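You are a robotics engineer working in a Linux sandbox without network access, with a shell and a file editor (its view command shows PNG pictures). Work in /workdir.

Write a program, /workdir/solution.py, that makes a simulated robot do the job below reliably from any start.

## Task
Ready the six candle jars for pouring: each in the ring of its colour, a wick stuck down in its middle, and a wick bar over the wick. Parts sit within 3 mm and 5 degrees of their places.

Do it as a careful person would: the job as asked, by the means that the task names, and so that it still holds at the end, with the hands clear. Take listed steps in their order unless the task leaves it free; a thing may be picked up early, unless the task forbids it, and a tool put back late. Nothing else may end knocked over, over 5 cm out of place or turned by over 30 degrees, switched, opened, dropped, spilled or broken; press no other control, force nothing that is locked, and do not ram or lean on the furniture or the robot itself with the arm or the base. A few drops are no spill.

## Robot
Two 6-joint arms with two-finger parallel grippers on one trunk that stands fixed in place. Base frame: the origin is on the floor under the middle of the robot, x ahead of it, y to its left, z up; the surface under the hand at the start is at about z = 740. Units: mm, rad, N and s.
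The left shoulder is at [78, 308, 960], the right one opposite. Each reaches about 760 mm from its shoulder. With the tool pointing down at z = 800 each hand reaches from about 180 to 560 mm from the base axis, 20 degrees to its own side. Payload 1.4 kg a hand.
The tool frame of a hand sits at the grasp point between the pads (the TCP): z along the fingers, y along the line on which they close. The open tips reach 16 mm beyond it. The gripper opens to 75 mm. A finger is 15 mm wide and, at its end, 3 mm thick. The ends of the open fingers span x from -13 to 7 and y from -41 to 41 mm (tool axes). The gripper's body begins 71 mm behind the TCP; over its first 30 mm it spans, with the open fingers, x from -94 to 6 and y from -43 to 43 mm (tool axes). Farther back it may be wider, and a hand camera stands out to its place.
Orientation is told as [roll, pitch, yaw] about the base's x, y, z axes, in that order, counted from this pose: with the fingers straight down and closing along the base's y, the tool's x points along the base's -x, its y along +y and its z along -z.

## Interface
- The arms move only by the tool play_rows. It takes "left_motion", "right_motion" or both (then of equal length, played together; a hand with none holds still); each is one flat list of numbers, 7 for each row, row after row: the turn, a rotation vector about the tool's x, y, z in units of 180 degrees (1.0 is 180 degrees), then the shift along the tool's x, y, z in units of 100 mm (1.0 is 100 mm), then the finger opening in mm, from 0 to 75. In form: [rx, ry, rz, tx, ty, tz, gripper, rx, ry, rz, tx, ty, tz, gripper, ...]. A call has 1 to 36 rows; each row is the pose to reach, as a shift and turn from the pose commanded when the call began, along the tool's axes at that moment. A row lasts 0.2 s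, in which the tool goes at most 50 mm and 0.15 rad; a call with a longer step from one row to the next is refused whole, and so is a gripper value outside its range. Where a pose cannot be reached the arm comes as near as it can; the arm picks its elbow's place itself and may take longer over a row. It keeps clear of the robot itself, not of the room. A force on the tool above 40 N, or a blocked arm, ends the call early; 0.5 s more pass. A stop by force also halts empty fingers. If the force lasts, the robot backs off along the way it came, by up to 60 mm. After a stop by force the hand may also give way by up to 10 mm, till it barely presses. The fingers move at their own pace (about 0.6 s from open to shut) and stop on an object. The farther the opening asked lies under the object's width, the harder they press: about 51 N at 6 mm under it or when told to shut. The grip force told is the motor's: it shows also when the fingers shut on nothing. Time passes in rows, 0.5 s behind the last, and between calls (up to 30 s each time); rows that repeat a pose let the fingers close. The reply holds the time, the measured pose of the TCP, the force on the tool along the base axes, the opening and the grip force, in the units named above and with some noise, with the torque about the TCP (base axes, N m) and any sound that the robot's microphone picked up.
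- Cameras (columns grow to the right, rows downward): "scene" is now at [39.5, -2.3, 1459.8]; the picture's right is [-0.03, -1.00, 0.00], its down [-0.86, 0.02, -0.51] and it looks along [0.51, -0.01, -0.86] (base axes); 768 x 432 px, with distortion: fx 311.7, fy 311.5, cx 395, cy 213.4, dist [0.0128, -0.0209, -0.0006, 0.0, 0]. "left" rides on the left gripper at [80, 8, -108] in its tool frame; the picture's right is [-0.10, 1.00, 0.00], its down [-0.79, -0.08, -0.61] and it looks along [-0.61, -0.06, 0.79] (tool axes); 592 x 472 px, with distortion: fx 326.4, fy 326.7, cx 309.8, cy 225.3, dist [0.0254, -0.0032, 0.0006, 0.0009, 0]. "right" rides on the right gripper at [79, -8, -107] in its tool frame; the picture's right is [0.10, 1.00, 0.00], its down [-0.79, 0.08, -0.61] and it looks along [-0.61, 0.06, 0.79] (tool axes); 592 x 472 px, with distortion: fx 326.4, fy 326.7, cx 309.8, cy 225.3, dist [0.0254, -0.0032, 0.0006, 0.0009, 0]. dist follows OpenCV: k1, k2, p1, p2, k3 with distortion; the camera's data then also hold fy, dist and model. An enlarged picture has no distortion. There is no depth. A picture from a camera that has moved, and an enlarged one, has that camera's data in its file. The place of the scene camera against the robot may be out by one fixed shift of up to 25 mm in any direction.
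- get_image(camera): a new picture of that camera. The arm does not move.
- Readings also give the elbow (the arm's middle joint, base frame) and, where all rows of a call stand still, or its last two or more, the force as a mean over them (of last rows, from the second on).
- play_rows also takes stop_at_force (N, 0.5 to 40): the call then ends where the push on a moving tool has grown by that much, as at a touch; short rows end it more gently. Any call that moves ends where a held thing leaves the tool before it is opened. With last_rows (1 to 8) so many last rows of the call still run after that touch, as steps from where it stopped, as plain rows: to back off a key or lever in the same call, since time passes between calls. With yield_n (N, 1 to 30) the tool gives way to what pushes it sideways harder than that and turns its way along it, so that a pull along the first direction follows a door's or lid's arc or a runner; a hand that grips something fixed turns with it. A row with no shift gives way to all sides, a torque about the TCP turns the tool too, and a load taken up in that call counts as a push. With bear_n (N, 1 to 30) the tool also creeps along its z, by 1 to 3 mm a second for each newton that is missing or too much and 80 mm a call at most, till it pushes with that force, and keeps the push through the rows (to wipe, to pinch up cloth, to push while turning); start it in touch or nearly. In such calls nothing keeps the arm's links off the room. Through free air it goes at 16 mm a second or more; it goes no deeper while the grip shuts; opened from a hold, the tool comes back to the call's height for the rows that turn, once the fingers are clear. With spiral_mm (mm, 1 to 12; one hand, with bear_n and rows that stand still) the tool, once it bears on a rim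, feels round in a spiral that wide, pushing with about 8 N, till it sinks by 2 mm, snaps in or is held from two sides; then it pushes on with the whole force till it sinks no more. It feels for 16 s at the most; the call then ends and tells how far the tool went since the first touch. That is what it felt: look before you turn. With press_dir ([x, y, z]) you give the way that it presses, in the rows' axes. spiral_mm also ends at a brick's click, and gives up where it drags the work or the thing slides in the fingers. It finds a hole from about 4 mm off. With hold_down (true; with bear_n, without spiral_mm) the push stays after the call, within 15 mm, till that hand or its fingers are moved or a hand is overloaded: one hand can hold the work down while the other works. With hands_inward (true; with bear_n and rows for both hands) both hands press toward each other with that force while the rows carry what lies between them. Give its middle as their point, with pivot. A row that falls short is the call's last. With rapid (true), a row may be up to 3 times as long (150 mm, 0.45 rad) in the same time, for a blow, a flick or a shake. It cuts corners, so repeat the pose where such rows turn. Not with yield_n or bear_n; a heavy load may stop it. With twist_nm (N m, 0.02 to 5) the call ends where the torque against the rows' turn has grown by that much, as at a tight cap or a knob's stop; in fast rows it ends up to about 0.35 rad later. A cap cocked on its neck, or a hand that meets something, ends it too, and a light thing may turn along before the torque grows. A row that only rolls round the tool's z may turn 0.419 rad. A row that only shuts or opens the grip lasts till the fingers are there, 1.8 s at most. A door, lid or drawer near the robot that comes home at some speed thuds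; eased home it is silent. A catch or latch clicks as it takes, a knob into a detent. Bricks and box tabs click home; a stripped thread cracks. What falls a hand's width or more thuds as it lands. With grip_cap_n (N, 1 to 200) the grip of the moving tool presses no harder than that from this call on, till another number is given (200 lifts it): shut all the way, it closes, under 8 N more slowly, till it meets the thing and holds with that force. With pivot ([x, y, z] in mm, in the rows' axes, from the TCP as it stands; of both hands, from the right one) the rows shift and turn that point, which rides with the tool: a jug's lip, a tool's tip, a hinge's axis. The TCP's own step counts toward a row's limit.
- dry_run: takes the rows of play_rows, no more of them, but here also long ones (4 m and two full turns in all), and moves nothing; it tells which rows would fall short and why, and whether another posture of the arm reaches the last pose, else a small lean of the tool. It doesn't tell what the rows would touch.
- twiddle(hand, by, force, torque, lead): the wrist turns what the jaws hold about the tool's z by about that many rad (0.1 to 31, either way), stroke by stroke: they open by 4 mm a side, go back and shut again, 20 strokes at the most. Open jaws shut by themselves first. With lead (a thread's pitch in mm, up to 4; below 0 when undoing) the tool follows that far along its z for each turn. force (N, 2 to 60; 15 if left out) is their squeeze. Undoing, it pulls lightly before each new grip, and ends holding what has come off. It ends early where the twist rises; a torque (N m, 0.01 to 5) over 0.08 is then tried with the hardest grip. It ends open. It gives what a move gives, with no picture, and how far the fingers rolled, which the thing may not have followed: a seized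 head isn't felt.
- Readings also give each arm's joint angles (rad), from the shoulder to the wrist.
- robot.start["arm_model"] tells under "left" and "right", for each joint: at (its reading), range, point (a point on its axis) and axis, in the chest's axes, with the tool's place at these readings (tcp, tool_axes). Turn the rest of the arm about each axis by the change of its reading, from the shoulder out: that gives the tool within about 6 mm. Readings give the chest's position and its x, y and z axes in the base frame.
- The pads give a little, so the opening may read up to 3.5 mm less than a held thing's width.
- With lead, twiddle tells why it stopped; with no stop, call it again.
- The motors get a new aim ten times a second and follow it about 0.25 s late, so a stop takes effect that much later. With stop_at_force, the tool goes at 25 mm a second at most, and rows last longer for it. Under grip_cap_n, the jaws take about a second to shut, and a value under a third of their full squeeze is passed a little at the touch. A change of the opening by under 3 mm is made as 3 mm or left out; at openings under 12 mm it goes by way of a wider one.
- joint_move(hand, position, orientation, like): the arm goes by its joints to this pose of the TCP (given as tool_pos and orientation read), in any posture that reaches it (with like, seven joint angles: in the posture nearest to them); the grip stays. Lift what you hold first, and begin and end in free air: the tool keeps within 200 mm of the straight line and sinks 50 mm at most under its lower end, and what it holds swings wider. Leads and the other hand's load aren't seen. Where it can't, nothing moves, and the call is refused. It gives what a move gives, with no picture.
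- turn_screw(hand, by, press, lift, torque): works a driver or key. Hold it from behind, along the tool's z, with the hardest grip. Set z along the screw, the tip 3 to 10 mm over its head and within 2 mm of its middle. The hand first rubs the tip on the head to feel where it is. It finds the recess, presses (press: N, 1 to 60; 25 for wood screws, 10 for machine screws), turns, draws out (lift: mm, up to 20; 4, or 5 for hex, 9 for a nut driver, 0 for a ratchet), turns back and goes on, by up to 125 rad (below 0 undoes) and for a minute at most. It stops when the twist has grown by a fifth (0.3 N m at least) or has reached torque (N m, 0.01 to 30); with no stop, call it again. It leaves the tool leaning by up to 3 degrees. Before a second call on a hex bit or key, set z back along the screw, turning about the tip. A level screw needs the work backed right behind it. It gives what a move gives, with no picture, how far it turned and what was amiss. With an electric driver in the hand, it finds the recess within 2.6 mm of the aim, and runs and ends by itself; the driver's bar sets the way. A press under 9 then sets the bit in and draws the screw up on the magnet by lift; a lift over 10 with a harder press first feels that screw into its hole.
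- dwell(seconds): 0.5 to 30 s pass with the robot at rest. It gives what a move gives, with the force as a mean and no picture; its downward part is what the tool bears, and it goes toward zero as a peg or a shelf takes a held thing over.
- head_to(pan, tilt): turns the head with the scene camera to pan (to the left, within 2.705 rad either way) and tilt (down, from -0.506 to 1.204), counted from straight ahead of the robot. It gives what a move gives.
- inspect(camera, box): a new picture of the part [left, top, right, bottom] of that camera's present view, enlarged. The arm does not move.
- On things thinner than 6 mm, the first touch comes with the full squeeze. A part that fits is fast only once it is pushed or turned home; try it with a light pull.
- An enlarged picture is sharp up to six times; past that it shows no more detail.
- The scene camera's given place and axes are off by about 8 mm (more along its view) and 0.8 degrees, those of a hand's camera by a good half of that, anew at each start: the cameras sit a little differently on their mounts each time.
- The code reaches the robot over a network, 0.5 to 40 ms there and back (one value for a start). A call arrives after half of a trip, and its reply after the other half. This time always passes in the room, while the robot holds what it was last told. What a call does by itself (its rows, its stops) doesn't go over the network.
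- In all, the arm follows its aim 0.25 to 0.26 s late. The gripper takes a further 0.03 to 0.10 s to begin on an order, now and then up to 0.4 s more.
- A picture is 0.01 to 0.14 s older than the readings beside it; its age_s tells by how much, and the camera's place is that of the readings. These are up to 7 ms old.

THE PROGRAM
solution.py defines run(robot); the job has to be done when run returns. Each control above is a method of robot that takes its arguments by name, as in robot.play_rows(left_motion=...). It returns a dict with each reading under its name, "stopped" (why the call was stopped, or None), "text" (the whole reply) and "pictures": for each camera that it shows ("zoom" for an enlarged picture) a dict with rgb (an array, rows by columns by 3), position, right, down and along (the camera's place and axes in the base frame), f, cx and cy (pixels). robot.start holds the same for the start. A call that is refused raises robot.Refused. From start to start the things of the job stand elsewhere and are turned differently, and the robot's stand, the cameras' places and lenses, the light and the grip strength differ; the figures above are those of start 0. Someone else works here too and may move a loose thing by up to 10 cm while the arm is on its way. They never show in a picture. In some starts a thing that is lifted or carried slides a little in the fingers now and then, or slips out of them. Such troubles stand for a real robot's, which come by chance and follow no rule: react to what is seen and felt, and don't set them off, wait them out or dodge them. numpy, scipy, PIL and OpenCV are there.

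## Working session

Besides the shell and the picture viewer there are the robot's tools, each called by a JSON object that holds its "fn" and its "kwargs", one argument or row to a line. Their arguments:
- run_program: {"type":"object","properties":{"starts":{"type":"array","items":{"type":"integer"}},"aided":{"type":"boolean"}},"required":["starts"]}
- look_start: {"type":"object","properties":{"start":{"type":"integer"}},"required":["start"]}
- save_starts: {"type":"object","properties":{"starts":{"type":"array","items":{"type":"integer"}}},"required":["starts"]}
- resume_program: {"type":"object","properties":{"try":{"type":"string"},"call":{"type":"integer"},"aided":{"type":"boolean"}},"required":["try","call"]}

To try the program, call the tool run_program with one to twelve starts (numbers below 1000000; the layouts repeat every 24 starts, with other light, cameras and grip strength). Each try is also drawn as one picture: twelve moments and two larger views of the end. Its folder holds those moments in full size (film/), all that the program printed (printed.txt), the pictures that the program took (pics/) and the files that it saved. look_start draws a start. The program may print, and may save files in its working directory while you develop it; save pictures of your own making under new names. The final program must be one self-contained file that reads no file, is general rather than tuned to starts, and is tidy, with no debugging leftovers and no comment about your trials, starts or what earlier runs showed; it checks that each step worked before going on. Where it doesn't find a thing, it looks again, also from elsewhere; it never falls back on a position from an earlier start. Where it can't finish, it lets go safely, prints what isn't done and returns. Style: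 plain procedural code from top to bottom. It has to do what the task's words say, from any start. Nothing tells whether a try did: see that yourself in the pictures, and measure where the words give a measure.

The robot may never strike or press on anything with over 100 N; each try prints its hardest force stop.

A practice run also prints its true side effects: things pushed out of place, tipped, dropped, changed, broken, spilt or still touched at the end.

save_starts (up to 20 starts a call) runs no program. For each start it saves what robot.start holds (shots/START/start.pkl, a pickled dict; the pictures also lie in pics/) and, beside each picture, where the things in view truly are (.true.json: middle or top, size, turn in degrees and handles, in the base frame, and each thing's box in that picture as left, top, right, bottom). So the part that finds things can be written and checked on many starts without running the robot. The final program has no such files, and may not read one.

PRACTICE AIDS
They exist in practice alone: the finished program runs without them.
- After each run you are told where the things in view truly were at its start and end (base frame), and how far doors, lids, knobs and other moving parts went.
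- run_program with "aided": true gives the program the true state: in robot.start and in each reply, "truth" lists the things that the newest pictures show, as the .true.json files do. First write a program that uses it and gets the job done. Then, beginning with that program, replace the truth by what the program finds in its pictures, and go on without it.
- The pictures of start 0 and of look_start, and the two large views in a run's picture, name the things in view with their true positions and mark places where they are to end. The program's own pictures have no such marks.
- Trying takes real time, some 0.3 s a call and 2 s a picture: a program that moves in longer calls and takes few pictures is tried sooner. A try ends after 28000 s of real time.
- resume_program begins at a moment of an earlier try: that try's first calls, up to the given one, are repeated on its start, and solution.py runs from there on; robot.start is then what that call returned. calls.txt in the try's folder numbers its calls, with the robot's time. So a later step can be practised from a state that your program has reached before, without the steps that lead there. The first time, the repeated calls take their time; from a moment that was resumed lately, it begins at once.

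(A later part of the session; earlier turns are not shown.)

```bash
cd /workdir && cat src/e_scene.py
```

```text
# ---------------------------------------------------------------- finding things on the table

KINDS = ("jar", "wick", "bar")
HEIGHT = {"jar": JAR_HEIGHT, "wick": WICK_HEIGHT, "bar": BAR_HEIGHT}
SEAT_HEIGHT = {"jar": -POCKET_DEPTH, "wick": JAR_FLOOR - POCKET_DEPTH, "bar": JAR_HEIGHT - POCKET_DEPTH - BOSS_HEIGHT}
LEAST_SUPPORT = {"jar": 0.5, "wick": 0.55, "bar": 0.6}
LEAST_APART = {"jar": 50.0, "wick": 15.0, "bar": 15.0}
SEAT_LEEWAY = {"jar": ((2, 2, 2), (1.5, 1.5, 0)), "wick": ((0, 2, 0), (0, 0, 0)), "bar": ((2, 2, 1), (1, 1, 5))}
STEADY_LEEWAY = {"jar": ((2, 2, 2), (0.1, 0.1, 0))}
STRAY_LEEWAY = {"jar": ((4, 4, 3), (4, 4, 0)), "wick": ((7, 7, 0), (0, 0, 0)), "bar": ((6, 6, 3), (4, 4, 15))}
SHIFT_ALLOWED, TURN_ALLOWED = 3.0, 5 * DEG
SEATED_SUPPORT = 0.45
PERCH = 5 * DEG
CAUGHT = 1.4 * DEG  # a jar that leans by more hangs on the edge of its pocket
MOST_LOOKS = 3
MOST_MISSES = 3
TALL = 1100.0


def seat(scene, kind, ring):
    """The pose in which a part is to end; a bar lies along the board's long side."""
    return scene.board @ pose(RINGS[ring] + SEAT_HEIGHT[kind] * EZ, rz(np.pi / 2))


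def make_thing(kind, T, ring=None, merit=0.0):
    """A part: the ring that it is at, whether it sits well there (None: in doubt), and the rings that it suits."""
    return SimpleNamespace(kind=kind, pose=T, ring=ring, good=None, stuck=False, rings=range(len(RINGS)), looks=0,
                           merit=merit)


def middle(thing):
    return apply(thing.pose, [0, 0, HEIGHT[thing.kind] / 2])


def floors(scene):
    """What parts can rest on, besides the table."""
    return [column(scene.board, BOARD_TOP, BOARD_HALF)] + [column(T, CARD_TOP, CARD_HALF) for T in scene.cards]


def grounded(scene, places):
    """These places, set down on what lies under them."""
    tops = np.where(plan_distances(floors(scene), places) == 0, np.array(floors(scene))[:, -1:], TABLE)
    return np.c_[places[:, :2], tops.max(0)]


def scene_view(scene, picture):
    view = make_view(picture)
    view.camera = view.given @ scene.camera_error
    log_view(view, ("scene", pack(picture), view.camera))  # DEV
    return view


def zoom_on(scene, points):
    """An enlarged view from the scene camera that takes in these points."""
    full = np.array(scene.overview.masked.shape[::-1])
    pixels = project(scene.overview, points)
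    size = full * np.clip(np.max(np.ptp(pixels, axis=0) / full), 1 / 6, 0.9)
    low = np.clip((pixels.min(0) + pixels.max(0) - size) / 2, 0, full - size - 1)
    box = [int(v) for v in (*low, *(low + size))]
    return scene_view(scene, scene.robot.inspect(camera="scene", box=box)["pictures"]["zoom"])


def tint(scene, colours):
    """Colours without their brightness and the camera's cast: red against green, and yellow against blue."""
    r, g, b = np.moveaxis(np.log(colours + 4) - np.log(scene.grey), -1, 0)
    return np.stack([(r - g) / 1.4, (r + g - 2 * b) / 2.4], -1)


def colours_at(view, points):
    return sample(view.rgb, project(view, points))


def tint_at(scene, view, points):
    return np.median(tint(scene, colours_at(view, points)), axis=0)


def find_board(scene):
    """Finds the board, which fixes the world, and the scene camera's true place against it."""
    for pan in (0.0, 0.25, -0.25):
        scene.robot.head_to(pan=pan, tilt=0.98)
        scene.camera_error = pose()
        view = scene.overview = scene_view(scene, scene.robot.get_image(camera="scene")["pictures"]["scene"])
        places, turns = grid((350, -400), (700, 400), 4.0, BOARD_TOP), [rz(yaw * DEG) for yaw in (-6, 0, 6)]
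        rough = best_matches(view, "board", places, turns, 1)[0]
        rough = fit(view, "board", rough, leeway((4, 4, 10), (0, 0, 4 * DEG))).pose
        scene.board = shifted(rough, (BOARD_TOP - rough[2, 3]) * EZ)
        close = zoom_on(scene, apply(rough, block(BOARD_HALF + 10, 0, 0)))
        seen = fit(close, "board", rough, swivel(close, rough, 5.0, 0.7 * DEG))
        if seen.support > 0.7:
            scene.camera_error = inv(close.given) @ scene.board @ inv(seen.pose) @ close.given
            view.camera, close.camera = view.given @ scene.camera_error, close.given @ scene.camera_error
            table = apply(scene.board, grid((-280, -400), (200, 400), 10.0, TABLE - BOARD_TOP))
            scene.grey = np.median(colours_at(view, table), axis=0)
            band = circle((RING_OUTER + POCKET_RADIUS) / 2, 0, 24)
            scene.ring_tints = np.array([tint_at(scene, close, apply(scene.board, band + ring)) for ring in RINGS])
            return
    raise Trouble("the board was not found")


def find_poster(scene):
    """The poster, as an obstacle: the foot of the large light patch behind the board."""
    low = scene.board[:2, 3] + [BOARD_HALF[0] + 20, -450]
    places = grid(low, low + [280, 900], 2.0, TABLE)
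    light = colours_at(scene.overview, places.reshape(-1, len(np.unique(places[:, 0])), 3)).min(2)
    mask = cv2.morphologyEx(np.uint8(light > np.percentile(light, [25, 95]).mean()), cv2.MORPH_CLOSE, np.ones((3, 3)))
    cv2.drawContours(mask, cv2.findContours(mask, cv2.RETR_EXTERNAL, cv2.CHAIN_APPROX_SIMPLE)[0], -1, 1, -1)
    mask = cv2.morphologyEx(mask, cv2.MORPH_OPEN, cv2.getStructuringElement(cv2.MORPH_ELLIPSE, (15, 15)))
    patches = cv2.findContours(mask, cv2.RETR_EXTERNAL, cv2.CHAIN_APPROX_SIMPLE)[0]
    if not patches:
        return []
    corners = low + 2.0 * cv2.convexHull(max(patches, key=cv2.contourArea))[:, 0] - scene.overview.camera[:2, 3]
    sides = np.roll(corners, 1, axis=0) - corners
    front = sides[np.argmax(np.abs(sides[:, 1]) * (corners[:, 0] < corners[:, 0].min() + 60))]
    axes = pose(scene.overview.camera[:3, 3], rz(wrap(heading(front) - np.pi / 2, np.pi)))
    x, y = (corners @ axes[:2, :2]).T
    y *= x.min() / x
    return [column(axes @ pose([x.min() + 100, (y.min() + y.max()) / 2, 0]), TALL, (100, np.ptp(y) / 2 + 10))]


def find_card(scene, views):
    """The card on which the wicks stand: where it last was, else anywhere."""
    guesses = scene.cards
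    for afresh in (False, True):
        if afresh:
            places = grid((200, -650), (700, 650), 5.0, CARD_TOP)
            shade = tint(scene, colours_at(scene.overview, places))
            places = places[(shade[:, 1] - shade[:, 0] > 0.06) & (plan_distances(floors(scene)[:1], places)[0] > 50)]
            guesses = best_matches(scene.overview, "card", places, [rz(yaw * DEG) for yaw in range(0, 180, 4)], 2)
        for seen in (fit(view, "card", T, leeway((3, 3, 0), (0, 0, 2 * DEG))) for T in guesses for view in views):
            if seen.support * seen.count > 110:
                return [seen.pose]
    return []


def best_matches(view, kind, places, turns, count):
    """The poses, apart from each other, at which a view looks most like this shape."""
    if len(places) == 0:
        return []
    scores = scan(view, kind, turns, places)
    best, found = scores.max(0), []
    for _ in range(count):
        k = best.argmax()
        found.append(pose(places[k], turns[scores[:, k].argmax()]))
        best[np.linalg.norm(places - places[k], axis=1) < 20] = -1
    return found


def candidates(scene, view, kind):
    """Where upright things of this kind may stand."""
    places = grounded(scene, grid((150, -760), (820, 760), 3.0, 0.0))
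    mark = {"jar": [JAR_BORE, 0, JAR_HEIGHT], "wick": [0, 0, 10], "bar": [0, 0, BAR_HEIGHT]}[kind]
    busy = cv2.GaussianBlur(np.hypot(view.edges[..., 0], view.edges[..., 1]), (0, 0), 3)
    busy *= 1 - covering(view, scene.things)
    places = places[np.concatenate([sample(busy, project(view, part + mark)) for part in np.array_split(places, 8)]) > 0.22]
    if scene.poster:
        places = places[plan_distances(scene.poster, places)[0] > 0]
    return best_matches(view, kind, places, [rz(yaw * DEG) for yaw in range(0, 180, 10 if kind == "bar" else 180)], 10)


def covering(view, things):
    return cover(view, [apply(thing.pose, piece) for thing in things for piece in PIECES[thing.kind]], 2)


def in_front(view, things, T):
    """Mask of those things that are nearer to the camera than T, seen from above."""
    def distance(place):
        return np.linalg.norm((place - view.camera)[:2, 3])
    return covering(view, [thing for thing in things if distance(thing.pose) < distance(T) - 15])


def stands_out(view, T, hidden):
    """Whether a wick at T shows as a line that differs alike from what is on either side of it."""
    points, tangents = straight_edge(10 * EZ, WICK_HEIGHT * EZ)
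    points = apply(T, points)
    across = 2.4 * WICK_RADIUS * unit(np.cross(T[:3, 2], T[:3, 3] - view.camera[:3, 3]))
    left, centre, right = (colours_at(view, points + side * across) for side in (-1, 0, 1))
    shown = sample(hidden, project(view, points)) == 0
    return shown.any() and np.mean(((centre - left) * (centre - right)).sum(1)[shown] > view.noise ** 2) > 0.5


def by_tip(view, T, hidden):
    """A wick at T, moved along the line of sight to where the stroke that it draws in the picture ends."""
    rises = np.arange(-12, 7, 0.2)
    points = apply(T, np.outer(WICK_HEIGHT + rises, EZ))
    if sample(1 - (hidden | view.masked), project(view, points)).min() < 1:
        return T
    sight = apply(T, WICK_HEIGHT * EZ) - view.camera[:3, 3]
    across = 2 * WICK_RADIUS * unit(np.cross(EZ, sight))
    left, centre, right = (colours_at(view, points + side * across) for side in (-1, 0, 1))
    own = np.median(centre[rises < -7], axis=0)
    likeness = np.linalg.norm(centre - (left + right) / 2, axis=1) - np.linalg.norm(centre - own, axis=1)
    slope = min(2.0, np.hypot(sight[0], sight[1]) / abs(sight[2]))
    return shifted(T, rises[np.cumsum(likeness).argmax()] * slope * unit(sight * [1, 1, 0]))


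def misses_at(scene, T):
    """How often a hand has found nothing at this place."""
    return sum(np.linalg.norm((T - other)[:3, 3]) < 8 for other in scene.misses)


def recognise(scene, view, kind, T, leniency=0.0, z_leeway=0.0):
    """The loose thing of this kind that the view shows near T, or None."""
    hidden = in_front(view, scene.things, T)
    seen = fit(view, kind, T, leeway((3, 3, z_leeway), (0, 0, 4 * DEG * (kind == "bar"))), hidden)
    thing = make_thing(kind, seen.pose, merit=seen.support ** 2 * np.sqrt(seen.count))
    thing.support = seen.support  # DEV
    if seen.count < 20 or seen.support < LEAST_SUPPORT[kind] - leniency:
        return None
    if kind == "jar":
        shade = tint_at(scene, view, apply(seen.pose, circle((JAR_RADIUS + JAR_BORE) / 2, JAR_HEIGHT, 32)))
        hues = unit(scene.ring_tints)
        thing.rings = np.flatnonzero(hues @ hues[np.argmax(hues @ shade)] > 0.9)
        return thing if np.linalg.norm(shade) > 0.06 else None
    if kind == "bar":
        shade = tint_at(scene, view, apply(seen.pose, [[x, 0, BAR_HEIGHT] for x in (-30, -20, 20, 30)]))
        return thing if shade[1] - shade[0] > 0.04 and shade[0] > -0.1 else None
    return thing if stands_out(view, seen.pose, hidden | view.masked) else None


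def jar_wall(view, T):
    """Mask of what a jar hides of its inside."""
    mouth = cover(view, [apply(T, circle(JAR_BORE - 2, JAR_HEIGHT, 24))], 0)
    return cover(view, [apply(T, PIECES["jar"][0])], 0) & (1 - mouth)


def pocket_edge(view, T):
    """Mask of where the board hides the foot of a seated jar."""
    mouth = cover(view, [apply(T, circle(POCKET_RADIUS, POCKET_DEPTH, 24))], 0)
    return cover(view, [apply(T, circle(POCKET_RADIUS, 0, 24))], 2) & (1 - mouth)


def of_kind(scene, kind):
    return [thing for thing in scene.things if thing.kind == kind]


def seated(scene, kind, ring):
    return next((thing for thing in of_kind(scene, kind) if thing.ring == ring), None)


def stack(scene, ring):
    """The parts that are at a ring, from the lowest up."""
    return list(filter(None, (seated(scene, kind, ring) for kind in KINDS)))


def perched_bar(view, level, hidden, otherwise):
    """The pose of a bar that has one end of its boss on the jar's rim, if that fits the view better than a level one."""
    fits = [fit(view, "bar", level @ pose(abs(end) * BOSS_HEIGHT / 2 * EZ, ry(end * PERCH)),
                leeway((2, 2, 0.2), (0, 0, 3 * DEG)), hidden) for end in (0, -1, 1)]
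    best = max(fits, key=lambda seen: seen.support)
    note("perch", view, *[seen.support for seen in fits])  # DEV
    return best.pose if best.support > fits[0].support + 0.025 else otherwise


def see_seated(scene, view, kind, ring, T, leeways=SEAT_LEEWAY):
    """The pose, near T, in which a view shows a part at its ring, or None.

    The leeway is told along the line of sight, across it and upward: a view hardly shows how far away a wick is.
    """
    shape, bar = kind, seated(scene, "bar", ring)
    hidden = in_front(view, scene.things, T)
    if kind == "jar":
        hidden |= covering(view, [bar] if bar else []) | pocket_edge(view, T)
    elif kind == "wick" and bar:
        shape = "wick end"
    elif kind == "wick":
        hidden |= jar_wall(view, shifted(T, -JAR_FLOOR * EZ))
    shift, turn = leeways[kind]
    sight = rz(heading((T - view.camera)[:3, 3]))
    seen = fit(view, shape, T, leeway(shift, np.array(turn) * DEG, sight), hidden)
    note("seat", view, shape, T, seen.pose, seen.support, seen.count, ring)  # DEV
    if seen.support < (LEAST_SUPPORT[kind] if leeways is STRAY_LEEWAY else SEATED_SUPPORT):
        return None
    if kind == "jar" and leeways is SEAT_LEEWAY and lean(seen.pose) < CAUGHT:
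        return see_seated(scene, view, kind, ring, upright(seen.pose), STEADY_LEEWAY)
    if kind == "wick" and leeways is STRAY_LEEWAY:
        return by_tip(view, seen.pose, hidden)
    if kind == "bar" and leeways is SEAT_LEEWAY:
        return perched_bar(view, shifted(upright(seen.pose), (T - seen.pose)[2, 3] * EZ), hidden, seen.pose)
    return seen.pose


def see_goal(scene, view, kind, ring):
    """The seat for a part as this view shows it, which takes out the camera's error; None if it is not seen."""
    T = seat(scene, kind, ring)
    if kind == "jar":
        hidden = covering(view, [thing for thing in scene.things if thing.ring is not None])
        seen = fit(view, "board", scene.board, swivel(view, scene.board, 0.8, 0.2 * DEG), hidden)
        note("board", view, "board", scene.board, seen.pose, seen.support, seen.count)  # DEV
        return pose((seen.pose @ inv(scene.board) @ T)[:3, 3], T[:3, :3]) if seen.support > 0.6 else T
    jar = seat(scene, "jar", ring)
    seen = see_seated(scene, view, "jar", ring, seated(scene, "jar", ring).pose, STEADY_LEEWAY)
    if seen is None:
        return None
    return shifted(T, apply(seen, JAR_HEIGHT * EZ) - apply(jar, JAR_HEIGHT * EZ) - goal_shift(scene, kind, ring))


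def goal_shift(scene, kind, ring):
    """Wick and bar go halfway between the middle of the ring and that of the jar, which has a little play in it."""
    if kind == "jar":
        return np.zeros(3)
    return (seated(scene, "jar", ring).pose - seat(scene, "jar", ring))[:3, 3] * [0.5, 0.5, 0]


def measure(scene, view, kind, ring, leeways=SEAT_LEEWAY):
    """A seated part's pose in this view and in the world, and its misfit as a share of what the job allows."""
    goal = see_goal(scene, view, kind, ring)
    if goal is None:
        return None
    error = (goal - seat(scene, kind, ring))[:3, 3] - goal_shift(scene, kind, ring)
    known = kind == "wick" and leeways is SEAT_LEEWAY
    seen = see_seated(scene, view, kind, ring, shifted(seated(scene, kind, ring).pose, error) if known else goal, leeways)
    if seen is None:
        return None
    shift = (seen - goal)[:3, 3]
    turn = wrap(heading(seen[:3, 0]) - heading(goal[:3, 0]), np.pi) if kind == "bar" else 0.0
    note("measure", view, kind, ring, None, shift + goal_shift(scene, kind, ring), turn / DEG, lean(seen) / DEG)  # DEV
    misfit = max(np.linalg.norm(shift * [1, 1, 0.6]) / SHIFT_ALLOWED, np.hypot(lean(seen), turn) / TURN_ALLOWED)
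    return SimpleNamespace(shown=seen, pose=shifted(seen, -error), goal=goal, misfit=misfit)


def review_seats(scene, view):
    """Puts in doubt those seated parts that the view does not show well in their places."""
    for ring in range(len(RINGS)):
        for thing in stack(scene, ring):
            seen = measure(scene, view, thing.kind, ring)
            if thing.good and thing.looks < MOST_LOOKS and (seen is None or seen.misfit > 0.8):
                thing.good = None


def in_view(view, kind, T):
    pixels = project(view, apply(T, np.vstack(PIECES[kind])))
    return bool(np.all(pixels > 3) and np.all(pixels < np.array(view.masked.shape[::-1]) - 3))


def is_short(scene, kind):
    """Whether parts of this kind are missing; finds that have failed a hand before do not count."""
    sure = [thing for thing in of_kind(scene, kind) if thing.ring is not None or not misses_at(scene, thing.pose)]
    return len(sure) < len(RINGS)


def is_wanted(scene, thing):
    """Whether a find is of a kind that is short, and is neither known already nor known to be false."""
    gaps = [np.linalg.norm(middle(thing) - middle(other)) for other in of_kind(scene, thing.kind)]
    return (is_short(scene, thing.kind) and min(gaps, default=np.inf) > LEAST_APART[thing.kind]
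            and misses_at(scene, thing.pose) < MOST_MISSES)


def finds(scene, view_poses, kind):
    """The upright things of a kind that these views show near these poses."""
    return [recognise(scene, view, kind, T) for view, poses in view_poses for T in poses if in_view(view, kind, T)]


def ranked(scene, found):
    return sorted(filter(None, found), key=lambda thing: -thing.merit / (1 + misses_at(scene, thing.pose)))


def add_loose(scene, found):
    for thing in ranked(scene, found):
        if is_wanted(scene, thing):
            scene.things.append(thing)


def add_confirmed(scene, found):
    """Adds those finds that a much enlarged view bears out."""
    for rough in ranked(scene, found):
        if is_wanted(scene, rough):
            view = zoom_on(scene, apply(rough.pose, np.vstack(PIECES[rough.kind])))
            thing = recognise(scene, view, rough.kind, rough.pose, 0.1)
            note("confirm", view, rough.kind, rough.pose, thing and thing.pose, thing and thing.support, rough.support)  # DEV
            add_loose(scene, [thing])


def add_fallen_in(scene, view, kind):
    """Adds the wicks or bars that have come down in or on a seated jar."""
    for ring in range(len(RINGS)):
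        if is_short(scene, kind) and kind != "jar" and len(stack(scene, ring)) == KINDS.index(kind):
            seen = measure(scene, view, kind, ring, STRAY_LEEWAY)
            if seen and not misses_at(scene, seen.pose):
                scene.things.append(make_thing(kind, seen.pose, ring))


def zoom_on_table(scene, x, y, half):
    return zoom_on(scene, block(half, TABLE, TABLE + JAR_HEIGHT) + [x, scene.board[1, 3] + y, 0])


def survey(scene):
    """Looks the table over with the scene camera: first where things last were, then everywhere."""
    earlier = [thing for thing in scene.things if thing.ring is None and not misses_at(scene, thing.pose)]
    scene.things = [thing for thing in scene.things if thing.ring is not None]
    close = zoom_on(scene, apply(scene.board, block(BOARD_HALF, 0, 85)))
    review_seats(scene, close)
    views = [zoom_on_table(scene, 510, y, (300, 290)) for y in (250, -230)]
    scene.cards = find_card(scene, views)
    for kind in KINDS:
        places = [thing.pose for thing in earlier if thing.kind == kind]
        add_loose(scene, finds(scene, [(view, places) for view in views], kind))
        add_fallen_in(scene, close, kind)
        if is_short(scene, kind):
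            add_confirmed(scene, finds(scene, [(view, candidates(scene, view, kind)) for view in views], kind))
```

```bash
cd /workdir && cat src/f_plan.py
```

```text
# ---------------------------------------------------------------- planning
# A hold tells how a hand has a part: how far the fingers are tilted, and for a bar how far off its
# middle they are. A stance is a pose of the tool for picking up or setting down with such a hold.

TILTS = np.array([5, 15, 25, 33, 40, 46, 51, 56, 62]) * DEG
GRIP_HEIGHT = {"jar": 42.0, "wick": 70.0, "bar": 19.5}
THICKNESS = {"jar": 2 * JAR_FLANK[1], "wick": 2 * WICK_RADIUS, "bar": 2 * BAR_HALF[1]}
PICK_OPENING = {"jar": OPEN, "wick": 28.0, "bar": 38.0}
RELEASE_OPENING = {"jar": 68.0, "wick": 16.0, "bar": 27.0}
PICK_LIFT = {"jar": 48.0, "wick": 42.0, "bar": 42.0}
PLACE_LIFT = {"jar": 45.0, "wick": 64.0, "bar": 44.0}
DETOUR = {"jar": 15.0, "wick": 60.0, "bar": 15.0}
FLAT_VIEW = {"jar": 0.0, "wick": 8.0, "bar": 45.0}  # what it costs when the camera sees a seat almost edge-on
SEAT_ROOM = {"jar": 36.0, "wick": 28.0, "bar": 42.0}
AWKWARD = 25.0  # the cost of a pick above which a bar is first brought round or nearer
FINGERTIP = np.array([1.5, 0, 16.0])
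PINCH, PINCH_HEIGHT = np.array([1.5, 0, 12.0]), 80.0  # where the fingertips hold a wick's end to press it down
PRESS_OPENING, PRESS_LIFT = 18.0, 30.0
SAFE_GAP = 14.0
SWELLING = np.array([0, 0, 0, 0, 0, 8.0, 0, 18.0])  # added to low obstacles that the hand travels over


def is_done(scene, kind, ring):
    return any(thing.ring == ring and thing.good for thing in of_kind(scene, kind))


def own_body(arm):
    """The arm's foot and its half of the robot's stand."""
    T = base_error(arm.hand, arm.calibration)
    return [column(T @ pose(shoulder(arm.hand)), 1020.0, thickness=60.0),
            column(T @ pose([0, 210 * SIDE[arm.hand], 0]), 860.0, (158, 210))]


def room(scene):
    """The fixed obstacles. Beyond the things of the job there may be walls, so that counts as blocked."""
    y = [thing.pose[1, 3] for thing in scene.things]
    left, right = max(y + [330]) + 120, min(y + [-330]) - 120
    far = max([thing.pose[0, 3] for thing in scene.things] + [760]) + 65
    walls = [column(pose([500, side, 0]), TALL, (500, 100)) for side in (left + 100, right - 100)]
    walls.append(column(pose([far + 100, 0, 0]), TALL, (100, 1000)))
    return floors(scene) + scene.poster + walls + [c for arm in scene.arms for c in own_body(arm)]


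def obstacles(scene, *without):
    things = [thing for thing in scene.things if not any(thing is other for other in without)]
    return np.array(room(scene) + [c for thing in things for c in columns_of(thing.kind, thing.pose)])


def strain(q):
    """How awkward a posture is: a nearly straight arm and a bent wrist make the tool unsteady."""
    bend = elbow_bend(q) / DEG
    return max(0.0, 42 - bend) ** 2 / 50 + max(0.0, 30 - bend) ** 2 / 25 + (q[4] / 0.6) ** 2 + (q[5] / 1.3) ** 2


def stance_cost(arm, tool, lift, widths, columns):
    """The cost of coming straight down to this pose with the fingers at these widths; infinite if that won't do."""
    q, above = joints_for(arm, tool), joints_for(arm, shifted(tool, lift * EZ))
    if not (within_limits(q, 0.1) and within_limits(above, 0.1)):
        return np.inf
    body = apply(tool, hand_skin(arm.hand, widths[0])[1])
    body_gap = min(clearance(columns, body), body[:, 2].min() - TABLE)
    if body_gap < 5:
        return np.inf
    finger_gap = min(clearance(columns, apply(tool, hand_skin(arm.hand, width)[0]), 10.0) for width in widths)
    if finger_gap < 2.5:
        return np.inf
    return (strain(q) + strain(above)) / 2 + (20 - body_gap) ** 2 / 16 + (10 - finger_gap) ** 2 / 10


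def ways_round(arm, kind, T, purpose):
    """The ways in which the hand can stand at a part: offset along it, yaw, roll, and what that costs."""
    outward = heading(T[:3, 3] - shoulder(arm.hand))
    if kind != "bar":
        ways = [(0, outward + swing * DEG, 0, 0) for swing in (0, 15, -15, 30, -30, 50, -50, 70, -70, 90, -90)]
        return ways + [(7, outward, 0, 10)] * (kind == "jar")
    along = outward + wrap(heading(T[:3, 0]) - outward, np.pi)
    ends = (along, along - np.copysign(np.pi, along - outward))
    if purpose == "turn":
        return [(0, yaw + askew * DEG, 0, 0) for askew in (55, -55, 40, -40, 25, -25) for yaw in ends]
    if purpose == "pick":
        return [(offset, yaw, 0, (offset / 12) ** 2) for offset in (4, 12, 20) for yaw in ends]
    return [(offset, yaw, np.copysign(roll, wrap(outward - yaw)) * DEG, (roll / 3.5) ** 2)
            for offset in (4, 12, 20) for yaw in ends for roll in (0, 4, 7, 10, 12, 14)]


def tried_before(scene, tool):
    """What it costs that the tool has had setbacks in this pose."""
    return 6 * sum(np.all(np.abs(tool - other)[:3] < [0.2, 0.2, 0.2, 12]) for other in scene.setbacks)


def stances(scene, arm, kind, T, purpose, columns):
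    """For each hold, the best stance in which this arm can pick, place or turn a part at T."""
    lift = (PLACE_LIFT if purpose == "place" else PICK_LIFT)[kind]
    opening = {"pick": PICK_OPENING[kind], "place": RELEASE_OPENING[kind], "turn": OPEN}[purpose]
    best = {}
    for offset, yaw, roll, extra in ways_round(arm, kind, T, purpose):
        for tilt in TILTS:
            part = pose(T[:3, 3], rz(yaw) @ rx(roll))
            tool = part @ pose([-offset, 0, GRIP_HEIGHT[kind]], tool_axes(0, tilt))
            hold, least = (arm.hand, tilt, offset), extra + (tilt / 0.5) ** 2 + tried_before(scene, tool)
            if purpose == "place" and tilt > 42 * DEG:
                least += FLAT_VIEW[kind]
            bound = best[hold].cost if hold in best else np.inf
            if least + strain(joints_for(arm, tool)) < bound:
                cost = least + stance_cost(arm, tool, lift, (opening, THICKNESS[kind]), columns)
                if cost < bound:
                    best[hold] = SimpleNamespace(arm=arm, hold=hold, part=part, tool=tool, lift=lift, opening=opening,
                                                 pull=None, cost=cost)
    return best


def all_stances(scene, kind, T, purpose, without):
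    """The stances of both arms, as if one thing were not there. A wick that goes through the bar is no obstacle."""
    threaded = [wick for wick in of_kind(scene, "wick") if kind == "bar" and np.linalg.norm((wick.pose - T)[:2, 3]) < 10]
    columns = obstacles(scene, without, *threaded)
    return {hold: stance for arm in scene.arms for hold, stance in stances(scene, arm, kind, T, purpose, columns).items()}


def ways_to_take(scene, thing):
    """The stances for picking a thing up; a bar comes off its wick the way that it went on."""
    on_wick = thing.kind == "bar" and thing.ring is not None
    return all_stances(scene, thing.kind, thing.pose, "place" if on_wick else "pick", thing)


def press_stance(scene, wick):
    """The best stance for pinching a seated wick's end. At some tilts the wrist can't be levelled without shifting it."""
    columns, found = obstacles(scene, wick), []
    for arm, tilt in product(scene.arms, TILTS[np.abs(TILTS - 15 * DEG) > 5 * DEG]):
        for _, yaw, _, _ in ways_round(arm, "wick", wick.pose, "press"):
            tool = pose(apply(wick.pose, PINCH_HEIGHT * EZ), tool_axes(yaw, tilt)) @ pose(-PINCH)
            cost = stance_cost(arm, tool, PRESS_LIFT, (PRESS_OPENING, THICKNESS["wick"]), columns)
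            cost += (tilt / 0.5) ** 2 + (joints_for(arm, tool)[4] / 0.15) ** 2 + tried_before(scene, tool)
            if cost < np.inf:
                found.append(SimpleNamespace(arm=arm, tool=tool, lift=PRESS_LIFT, opening=PRESS_OPENING, cost=cost))
    return cheapest(found)


def cheapest(options):
    return min(filter(None, options), key=lambda option: option.cost, default=None)


def least_cost(stances):
    return min((stance.cost for stance in stances.values()), default=np.inf)


def carry(thing, picks, places, ring=None, extra=0.0):
    """The best way to take a thing from one of these stances to another with the same hold."""
    return cheapest(SimpleNamespace(thing=thing, pick=picks[hold], place=places[hold], ring=ring,
                                    cost=picks[hold].cost + places[hold].cost + extra) for hold in picks if hold in places)


def free_spots(scene, thing):
    """Places on the bare table, with room around them, those first that both arms reach well."""
    places = grid((270, -330), (520, 331), 20.0, TABLE)
    gaps = plan_distances(obstacles(scene, thing), places).min(0)
    order = np.argsort(np.linalg.norm(places[:, :2] - [350, 0], axis=1) - 3 * np.minimum(gaps, 80))
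    spots = []
    for place in places[order][gaps[order] > 45]:
        if all(np.linalg.norm(place - other) > 80 for other in spots):
            spots.append(place)
    return [pose(place, rz(yaw * DEG)) for place in spots[:8] for yaw in ((0, 40, -40) if thing.kind == "bar" else (0,))]


def ways_to_leave(scene, thing):
    """For each free spot, the stances for setting a thing down there."""
    return [all_stances(scene, thing.kind, spot, "pick", thing) for spot in free_spots(scene, thing)]


def carry_by_stages(scene, thing, picks, places):
    """The first half of a carry that sets the thing down on the way, to take it anew."""
    options = []
    for there in ways_to_leave(scene, thing):
        onward = carry(thing, there, places)
        options.append(onward and carry(thing, picks, there, extra=onward.cost + DETOUR[thing.kind]))
    return cheapest(options)


def drag_stances(scene, thing):
    """The stances for setting a fingertip on a bar, the camera turned aside, and pulling it along by stance.pull."""
    columns, found = obstacles(scene, thing), []
    for arm, end, tilt, side in product(scene.arms, (-15, 15), np.array([40, 52, 60, 66]) * DEG, (-1, 1)):
        spot = apply(thing.pose, [end, 0, BAR_HEIGHT + 2])
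        R = tool_axes(heading(spot - shoulder(arm.hand)), tilt) @ rz(side * np.pi / 2)
        tool = pose(spot - R @ FINGERTIP, R)
        for swerve in (0, 35, -35):
            pull = rz(swerve * DEG) @ unit((shoulder(arm.hand) - spot) * [1, 1, 0]) * 70
            cost = sum(stance_cost(arm, shifted(tool, k * pull), PICK_LIFT["bar"], [0], columns) for k in (0, 1)) / 2
            if cost < np.inf and min(clearance(columns, apply(shifted(thing.pose, k * pull), part_skin("bar")))
                                     for k in (0.5, 1)) > 5:
                found.append(SimpleNamespace(arm=arm, part=shifted(thing.pose, pull), tool=tool, pull=pull, opening=0.0,
                                             lift=PICK_LIFT["bar"], cost=cost + 10 + tried_before(scene, tool)))
    return sorted(found, key=lambda stance: stance.cost)[:6]


def make_handy(scene, thing):
    """The best move that makes a bar easy to take: fingers that close askew turn it, a fingertip drags it nearer."""
    options = []
    for stance in [*all_stances(scene, "bar", thing.pose, "turn", thing).values(), *drag_stances(scene, thing)]:
        then = least_cost(all_stances(scene, "bar", stance.part, "pick", thing))
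        options.append(SimpleNamespace(thing=thing, pick=stance, place=None, ring=None, cost=stance.cost + min(then, 200)))
    return cheapest(options)


def in_the_way(scene, kind, ring):
    """The uppermost thing that is on or near a seat, other than the parts that belong under it."""
    centre, below = seat(scene, kind, ring)[None, :3, 3], KINDS[:KINDS.index(kind)]
    things = [thing for thing in scene.things if not (thing.ring == ring and thing.kind in below)
              and plan_distances(columns_of(thing.kind, thing.pose), centre).min() < SEAT_ROOM[kind]]
    return max(things, key=lambda thing: KINDS.index(thing.kind), default=None)


def clear_away(scene, thing):
    picks = ways_to_take(scene, thing)
    return cheapest(carry(thing, picks, there) for there in ways_to_leave(scene, thing))


def move_to(scene, kind, ring, things, picks):
    """The best move toward seating one of these things, which can be picked from these stances, at a ring."""
    there = in_the_way(scene, kind, ring)
    if there and (there.kind != kind or ring not in there.rings):
        return clear_away(scene, there)
    places = all_stances(scene, kind, seat(scene, kind, ring), "place", there)
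    suited = [(thing, stances) for thing, stances in zip(things, picks)
              if thing is there or (not there and thing.ring is None and ring in thing.rings)]
    move = cheapest(carry(thing, stances, places, ring) for thing, stances in suited)
    if places and (move is None or (move.cost > least_cost(places) + DETOUR[kind] + 8 and not there)):
        easiest = sorted((pair for pair in suited if pair[1]), key=lambda pair: least_cost(pair[1]))[:2]
        move = cheapest([move] + [carry_by_stages(scene, thing, stances, places) for thing, stances in easiest])
    return move


def open_rings(scene, kind):
    """The rings at which a part of this kind comes next."""
    return [ring for ring in range(len(RINGS)) if not is_done(scene, kind, ring)
            and all(is_done(scene, other, ring) for other in KINDS[:KINDS.index(kind)])]


def next_move(scene, kind):
    """The best move toward seating one more part of this kind, the far row first; None if there is none."""
    rings = open_rings(scene, kind)
    things = [thing for thing in of_kind(scene, kind) if rings and not thing.good]
    picks = [ways_to_take(scene, thing) for thing in things]
    move = next(filter(None, (move_to(scene, kind, ring, things, picks) for ring in rings)), None)
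    if kind == "bar" and (move is None or move.pick.cost > AWKWARD and move.thing.ring is None):
        handier = cheapest(make_handy(scene, thing) for thing, stances in zip(things, picks)
                           if thing.ring is None and least_cost(stances) > AWKWARD)
        if handier and (move is None or handier.cost < move.pick.cost):
            return handier
    return move


def raised(q, angle):
    """The posture with the shoulder raised, and the wrist keeping the tool's tilt as far as it can."""
    return np.clip(q + [0, -angle, 0, angle, 0, 0], Q_MIN, Q_MAX - 0.02)


def route(arm, goal, columns, load):
    """A joint path to goal, no higher than it must be to keep the hand and its load clear."""
    points, options = np.vstack([*hand_skin(arm.hand, arm.grip), load]), []
    swollen = columns + np.outer(columns[:, -1] < 1000, SWELLING)

    def least_gap(a, b, columns):
        placed = (apply(tool_pose(arm, q), points) for q in np.linspace(a, b, int(np.abs(b - a).max() / 0.02) + 2))
        return min(min(clearance(columns, at, SAFE_GAP), at[:, 2].min() - TABLE) for at in placed)

    for height in np.arange(0, 330, 25):
        up, over = (raised(q, max(0.0, TABLE + 75 + height - tool_pose(arm, q)[2, 3]) / 400) for q in (arm.q, goal))
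        short = SAFE_GAP - least_gap(up, over, swollen)
        for end, top in ((arm.q, up), (goal, over)):
            short += max(0.0, least_gap(end, end, columns) - least_gap(end, top, columns) - 2)
        options.append((short, height, [up, over, goal]))
        if short <= 0:
            break
    return min(options, key=lambda option: option[:2])[2]
```

```bash
cd /workdir && cat src/a_geom.py src/b_shapes.py
```

```text
"""Ready six candle jars: jars into their rings, wicks into the jars, bars over the wicks.

Units are mm, rad and N. A pose is a 4 x 4 matrix. The world is the robot's base frame, tied to
the ring board: both arms and the scene camera are calibrated against its rings.
"""
from collections import Counter
from functools import lru_cache
from itertools import combinations, product
from types import SimpleNamespace

import cv2
import numpy as np
from scipy.optimize import least_squares
from scipy.spatial import ConvexHull
from scipy.spatial.transform import Rotation

# ---------------------------------------------------------------- geometry

DEG = np.pi / 180
EZ = np.array([0.0, 0.0, 1.0])


def rx(a):
    c, s = np.cos(a), np.sin(a)
    return np.array([[1, 0, 0], [0, c, -s], [0, s, c]])


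def ry(a):
    c, s = np.cos(a), np.sin(a)
    return np.array([[c, 0, s], [0, 1, 0], [-s, 0, c]])


def rz(a):
    c, s = np.cos(a), np.sin(a)
    return np.array([[c, -s, 0], [s, c, 0], [0, 0, 1]])


def rot(vector):
    return cv2.Rodrigues(np.asarray(vector, float))[0]


def rotvec(R):
    return Rotation.from_matrix(R).as_rotvec()


def pose(p=(0, 0, 0), R=np.eye(3)):
    T = np.eye(4)
    T[:3, :3], T[:3, 3] = R, p
    return T


def inv(T):
    return pose(-T[:3, :3].T @ T[:3, 3], T[:3, :3].T)


def apply(T, points):
    return np.asarray(points) @ T[:3, :3].T + T[:3, 3]


def nudged(T, step):
    """T shifted by step[:3] and turned about its own origin by step[3:], both in outer axes."""
    return pose(T[:3, 3] + step[:3], rot(step[3:]) @ T[:3, :3])


def shifted(T, shift):
    return pose(T[:3, 3] + shift, T[:3, :3])


def step_to(A, B):
    """The step for which nudged(A, step) is B."""
    return np.r_[B[:3, 3] - A[:3, 3], rotvec(B[:3, :3] @ A[:3, :3].T)]


def unit(v):
    return v / (np.linalg.norm(v, axis=-1, keepdims=True) + 1e-12)


def wrap(angle, period=2 * np.pi):
    return (angle + period / 2) % period - period / 2


def heading(v):
    return np.arctan2(v[1], v[0])


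def lean(T):
    """Angle between a thing's own z and the vertical."""
    return np.arccos(np.clip(T[2, 2], -1, 1))


def upright(T):
    return pose(T[:3, 3], rz(heading(T[:3, 0])))


# ---------------------------------------------------------------- the arm's kinematics
# Joints: yaw, shoulder, elbow, wrist pitch, wrist swing, roll. With all at 0 the tool points down.

SIDE = {"left": 1, "right": -1}
DOWN = np.diag([-1.0, 1.0, -1.0])
UPPER_ARM, FOREARM, WRIST = 264.0, np.array([245.0, 0, 60]), 74.0
TO_TCP = np.array([-44, 0, -166.3])
STRAIGHT = -np.arctan2(FOREARM[0], FOREARM[2])
Q_MIN = np.array([-2.5, -1.5, STRAIGHT + 0.12, -3.05, -1.48, -2.01])
Q_MAX = np.array([2.5, 2.0, 1.42, -0.07, 1.48, 2.01])


def shoulder(hand):
    return np.array([60.0, 300.0 * SIDE[hand], 960.0])


def chain(hand, q):
    """The tool's pose, and a point on and the direction of each joint's axis."""
    R0 = rz(q[0])
    R1 = R0 @ ry(q[1])
    R2 = R1 @ ry(q[2])
    R3 = R2 @ ry(q[3])
    R4 = R3 @ rx(q[4])
    R5 = R4 @ rz(q[5])
    points = np.cumsum([shoulder(hand), 20 * R0[:, 0], UPPER_ARM * R1[:, 2], R2 @ FOREARM,
                        -WRIST * R3[:, 2], np.zeros(3)], axis=0)
    axes = np.array([EZ, R0[:, 1], R0[:, 1], R0[:, 1], R3[:, 0], R4[:, 2]])
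    return pose(points[5] + R5 @ TO_TCP, R5 @ DOWN), points, axes


def forward(hand, q):
    return chain(hand, q)[0]


def inverse(hand, T):
    """Joint angles for a tool pose; out of reach, the elbow comes out straight."""
    R = T[:3, :3] @ DOWN
    w = T[:3, 3] - R @ TO_TCP - shoulder(hand)
    yaw = heading(w)
    M = rz(-yaw) @ R
    pitch = np.arctan2(M[0, 2], M[2, 2])
    r = np.hypot(w[0], w[1]) - 20 + WRIST * np.sin(pitch)
    z = w[2] + WRIST * np.cos(pitch)
    fore = np.linalg.norm(FOREARM)
    bend = np.arccos(np.clip((r * r + z * z - UPPER_ARM ** 2 - fore ** 2) / (2 * UPPER_ARM * fore), -1, 1))
    lift = np.arctan2(r, z) - np.arctan2(fore * np.sin(bend), UPPER_ARM + fore * np.cos(bend))
    elbow = bend + STRAIGHT
    return np.array([yaw, lift, elbow, pitch - lift - elbow, -np.arcsin(np.clip(M[1, 2], -1, 1)),
                     np.arctan2(M[1, 0], M[1, 1])])


def elbow_bend(q):
    return q[..., 2] - STRAIGHT


def within_limits(q, margin=0.0):
    return bool(np.all(q > Q_MIN + margin) and np.all(q < Q_MAX - margin))


def tool_axes(yaw, tilt, roll=0.0):
    """Fingers tilted from straight down toward the heading yaw, the camera on the low side."""
    return rz(yaw) @ rx(roll) @ ry(-tilt) @ DOWN


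def gravity_torque(hand, q):
    """What the arm's own weight loads each joint with, in N m."""
    T, points, axes = chain(hand, q)
    centres = np.vstack([(points[1:4] + points[2:5]) / 2, points[4], apply(T, [-40, 0, -100])])
    mass = np.array([1.47, 0.98, 0.47, 0.4, 0.6])
    carried = np.arange(1, 6) >= np.arange(6)[:, None]
    lever = ((centres - points[:, None]) * (mass * carried)[..., None]).sum(1)
    return -9.81e-3 * (axes[:, 0] * lever[:, 1] - axes[:, 1] * lever[:, 0])


# ---------------------------------------------------------------- shapes
# A part's origin is the middle of its underside, the board's and the card's the middle of its top.

TABLE = 740.0
BOARD_HALF, BOARD_TOP = np.array([95.0, 140.0]), 760.0
CARD_HALF, CARD_TOP = np.array([95.0, 55.0]), 745.0
RINGS = np.array([[x, y, 0] for x in (46.0, -46.0) for y in (92.0, 0.0, -92.0)])
RING_OUTER, POCKET_RADIUS, POCKET_DEPTH = 37.0, 29.0, 8.0
JAR_RADIUS, JAR_BORE, JAR_HEIGHT, JAR_FLOOR = 28.0, 25.0, 60.0, 6.0
TAB_RADIUS, TAB_HEIGHT, WICK_RADIUS, WICK_HEIGHT = 10.0, 1.9, 1.4, 88.0
BAR_HALF, BAR_HEIGHT, BOSS_HALF, BOSS_HEIGHT = np.array([38.0, 8.5]), 14.0, np.array([22.0, 8.5]), 4.0
SLOT_HALF = np.array([8.0, 3.5])
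JAR_FLANK, JAR_FOOT = (26.9, 27.8), 26.0


def circle(radius, z, count):
    a = (np.arange(count) + 0.5) * 2 * np.pi / count
    return np.c_[radius * np.cos(a), radius * np.sin(a), np.full(count, z)]


def prism(radius, low, high, count=16):
    return np.vstack([circle(radius, low, count), circle(radius, high, count)])


def block(half, low, high):
    return np.array([[x * half[0], y * half[1], z] for x in (-1, 1) for y in (-1, 1) for z in (low, high)])


# The corners of each shape's convex pieces.
PIECES = {
    "jar": [prism(JAR_RADIUS, 0, JAR_HEIGHT, 24)],
    "wick": [prism(TAB_RADIUS, 0, TAB_HEIGHT, 12), prism(WICK_RADIUS, 0, WICK_HEIGHT, 4)],
    "bar": [block(BAR_HALF, BOSS_HEIGHT, BAR_HEIGHT), block(BOSS_HALF, 0, BOSS_HEIGHT)],
}


def hand_pieces(hand, width):
    """Both fingers, the gripper's body, its motor, the camera's stalk and the camera, in tool axes."""
    profile = [(6, 16, 2.5), (-3, 15, 2.5), (6, 0, 5), (-18, 0, 5), (6, -64, 26), (-60, -44, 12), (-80, -64, 12)]
    fingers = [np.array([[x, side * (width / 2 + t), z] for x, z, thick in profile for t in (0, thick)])
               for side in (-1, 1)]
    y = 8 * SIDE[hand]
    camera = np.array([[x, y + t, z] for x, z in ((100, -124), (86, -106), (66, -120), (84, -138)) for t in (-14, 14)])
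    return fingers + [block((50, 43), -95, -58) + [-44, 0, 0], prism(30, -190, -93, 8) + [-44, 0, 0],
                      block((45, 10), -132, -116) + [30, y, 0], camera]


def skin(pieces, spacing):
    """Points all over the faces of convex pieces."""
    points = []
    for corners in pieces:
        for a, b, c in corners[ConvexHull(corners).simplices]:
            count = int(max(np.linalg.norm([b - a, c - a, c - b], axis=1)) / spacing) + 1
            i, j = np.triu_indices(count + 1)
            points.append(a + np.outer(count - j, b - a) / count + np.outer(i, c - a) / count)
    points = np.vstack(list(pieces) + points)
    return points[np.unique(np.round(points / spacing), axis=0, return_index=True)[1]]


@lru_cache(None)
def part_skin(kind):
    return skin(PIECES[kind], 5.0)


@lru_cache(None)
def hand_skin(hand, width):
    """Points on the fingers, and on the rest of the hand."""
    pieces = hand_pieces(hand, width)
    return skin(pieces[:2], 4.0), skin(pieces[2:], 6.0)


def round_edge(radius, z, up, outward, eye, count):
    """Points and tangents of the circle between a flat face (up: +-1) and a round one (outward: +-1)."""
    points, radial = circle(radius, z, count), circle(1, 0, count)
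    view = unit(eye - points)
    seen = (up * view[:, 2] > 0.03) | ((outward > 0) & ((radial * view).sum(1) > 0.1))
    return points[seen], np.cross(EZ, radial)[seen]


def straight_edge(a, b, spacing=3.0):
    count = max(3, int(np.linalg.norm(b - a) / spacing))
    return a + np.outer((np.arange(count) + 1) / (count + 1), b - a), np.tile(unit(b - a), (count, 1))


def flanks(radii, low, high, eye, spacing=3.0):
    """The two lines along which a round body stands out against its background."""
    spread = np.arccos(min(1.0, radii[1] / np.hypot(eye[0], eye[1])))
    sides = [rz(heading(eye) + side * spread)[:, 0] for side in (-1, 1)]
    return [straight_edge(radii[0] * side + low * EZ, radii[1] * side + high * EZ, spacing) for side in sides]


def block_edges(half, low, high, eye, top_only=False):
    corners = block(half, low, high)
    facing = [[eye[k] < corners[0, k] - 3, eye[k] > corners[7, k] + 3] for k in range(3)]
    edges = []
    for i in range(8):
        bits = (i >> 2, i >> 1 & 1, i & 1)
        for k in range(3):
            if not bits[k] and any(facing[m][bits[m]] for m in range(3) if m != k):
                if not top_only or (bits[2] and facing[2][1]):
                    edges.append(straight_edge(corners[i], corners[i + (4 >> k)], min(3.0, half[0] / 3)))
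    return edges


def outline(kind, eye):
    """Points and tangents of the edges that a shape shows to an eye, all in the shape's own axes."""
    if kind == "jar":
        edges = [round_edge(JAR_RADIUS, JAR_HEIGHT, 1, 1, eye, 48), round_edge(JAR_BORE, JAR_HEIGHT, 1, -1, eye, 48),
                 round_edge(JAR_FOOT, 0, -1, 1, eye, 36)] + flanks(JAR_FLANK, 0, JAR_HEIGHT, eye)
    elif kind == "wick":
        edges = [round_edge(TAB_RADIUS, TAB_HEIGHT, 1, 1, eye, 32), round_edge(TAB_RADIUS, 0, -1, 1, eye, 24)]
        edges += flanks((WICK_RADIUS, WICK_RADIUS), 10, WICK_HEIGHT - 2, eye)
    elif kind == "wick end":
        edges = flanks((WICK_RADIUS, WICK_RADIUS), WICK_HEIGHT - 22, WICK_HEIGHT - 2, eye, 1.5)
    elif kind == "bar":
        edges = block_edges(BAR_HALF, BOSS_HEIGHT, BAR_HEIGHT, eye) + block_edges(SLOT_HALF, 0, BAR_HEIGHT, eye, True)
    elif kind == "card":
        edges = block_edges(CARD_HALF, TABLE - CARD_TOP, 0, eye, True)
    elif kind == "ring":
        edges = [round_edge(RING_OUTER, 0, 1, -1, eye, 48), round_edge(POCKET_RADIUS, 0, 1, -1, eye, 48)]
    else:
        rings = [(middle, outline("ring", eye - middle)) for middle in RINGS]
        edges = [(points[::2] + middle, tangents[::2]) for middle, (points, tangents) in rings]
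    return np.vstack([e[0] for e in edges]), np.vstack([e[1] for e in edges])


# Obstacles are upright columns. Their footprint is what lies within thickness of the line that runs
# round a rectangle at the distance radius: a box, a disc or a ring.

def column(T, top, half=(0, 0), thickness=0.0, radius=0.0):
    return [T[0, 3], T[1, 3], heading(T[:3, 0]), half[0], half[1], thickness, radius, top]


def plan_distances(columns, points):
    """Seen from above, how far each point (across) is from each column (down)."""
    x, y, yaw, half_x, half_y, thickness, radius, _ = np.array(columns).T[..., None]
    dx, dy, c, s = points[:, 0] - x, points[:, 1] - y, np.cos(yaw), np.sin(yaw)
    u, v = np.maximum(np.abs(c * dx + s * dy) - half_x, 0), np.maximum(np.abs(c * dy - s * dx) - half_y, 0)
    return np.maximum(np.abs(np.sqrt(u * u + v * v) - radius) - thickness, 0)


def clearance(columns, points, enough=20.0):
    """The least distance of these points from the columns, up to enough."""
    columns, centre = np.array(columns), points.mean(0)
    spread = np.linalg.norm(points[:, :2] - centre[:2], axis=1).max()
    near = plan_distances(columns, centre[None])[:, 0] < spread + enough
    near &= columns[:, -1] > points[:, 2].min() - enough
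    if not near.any():
        return enough
    columns = columns[near]
    points = points[points[:, 2] < columns[:, -1].max() + enough]
    above = np.maximum(points[:, 2] - columns[:, -1:], 0)
    return min(enough, np.sqrt(np.min(plan_distances(columns, points) ** 2 + above ** 2)))


def columns_of(kind, T):
    """A part as obstacles."""
    z = T[2, 3]
    if kind == "jar" and lean(T) < 5 * DEG:
        return [column(T, z + JAR_HEIGHT, thickness=(JAR_RADIUS - JAR_BORE) / 2, radius=(JAR_RADIUS + JAR_BORE) / 2)]
    if kind == "wick" and lean(T) < 5 * DEG:
        return [column(T, z + TAB_HEIGHT, thickness=TAB_RADIUS), column(T, z + WICK_HEIGHT, thickness=WICK_RADIUS)]
    corners = apply(T, np.vstack(PIECES[kind]))
    centre, size, turn = cv2.minAreaRect(corners[:, :2].astype(np.float32))
    return [column(pose([*centre, 0], rz(turn * DEG)), corners[:, 2].max(), np.array(size) / 2)]
```

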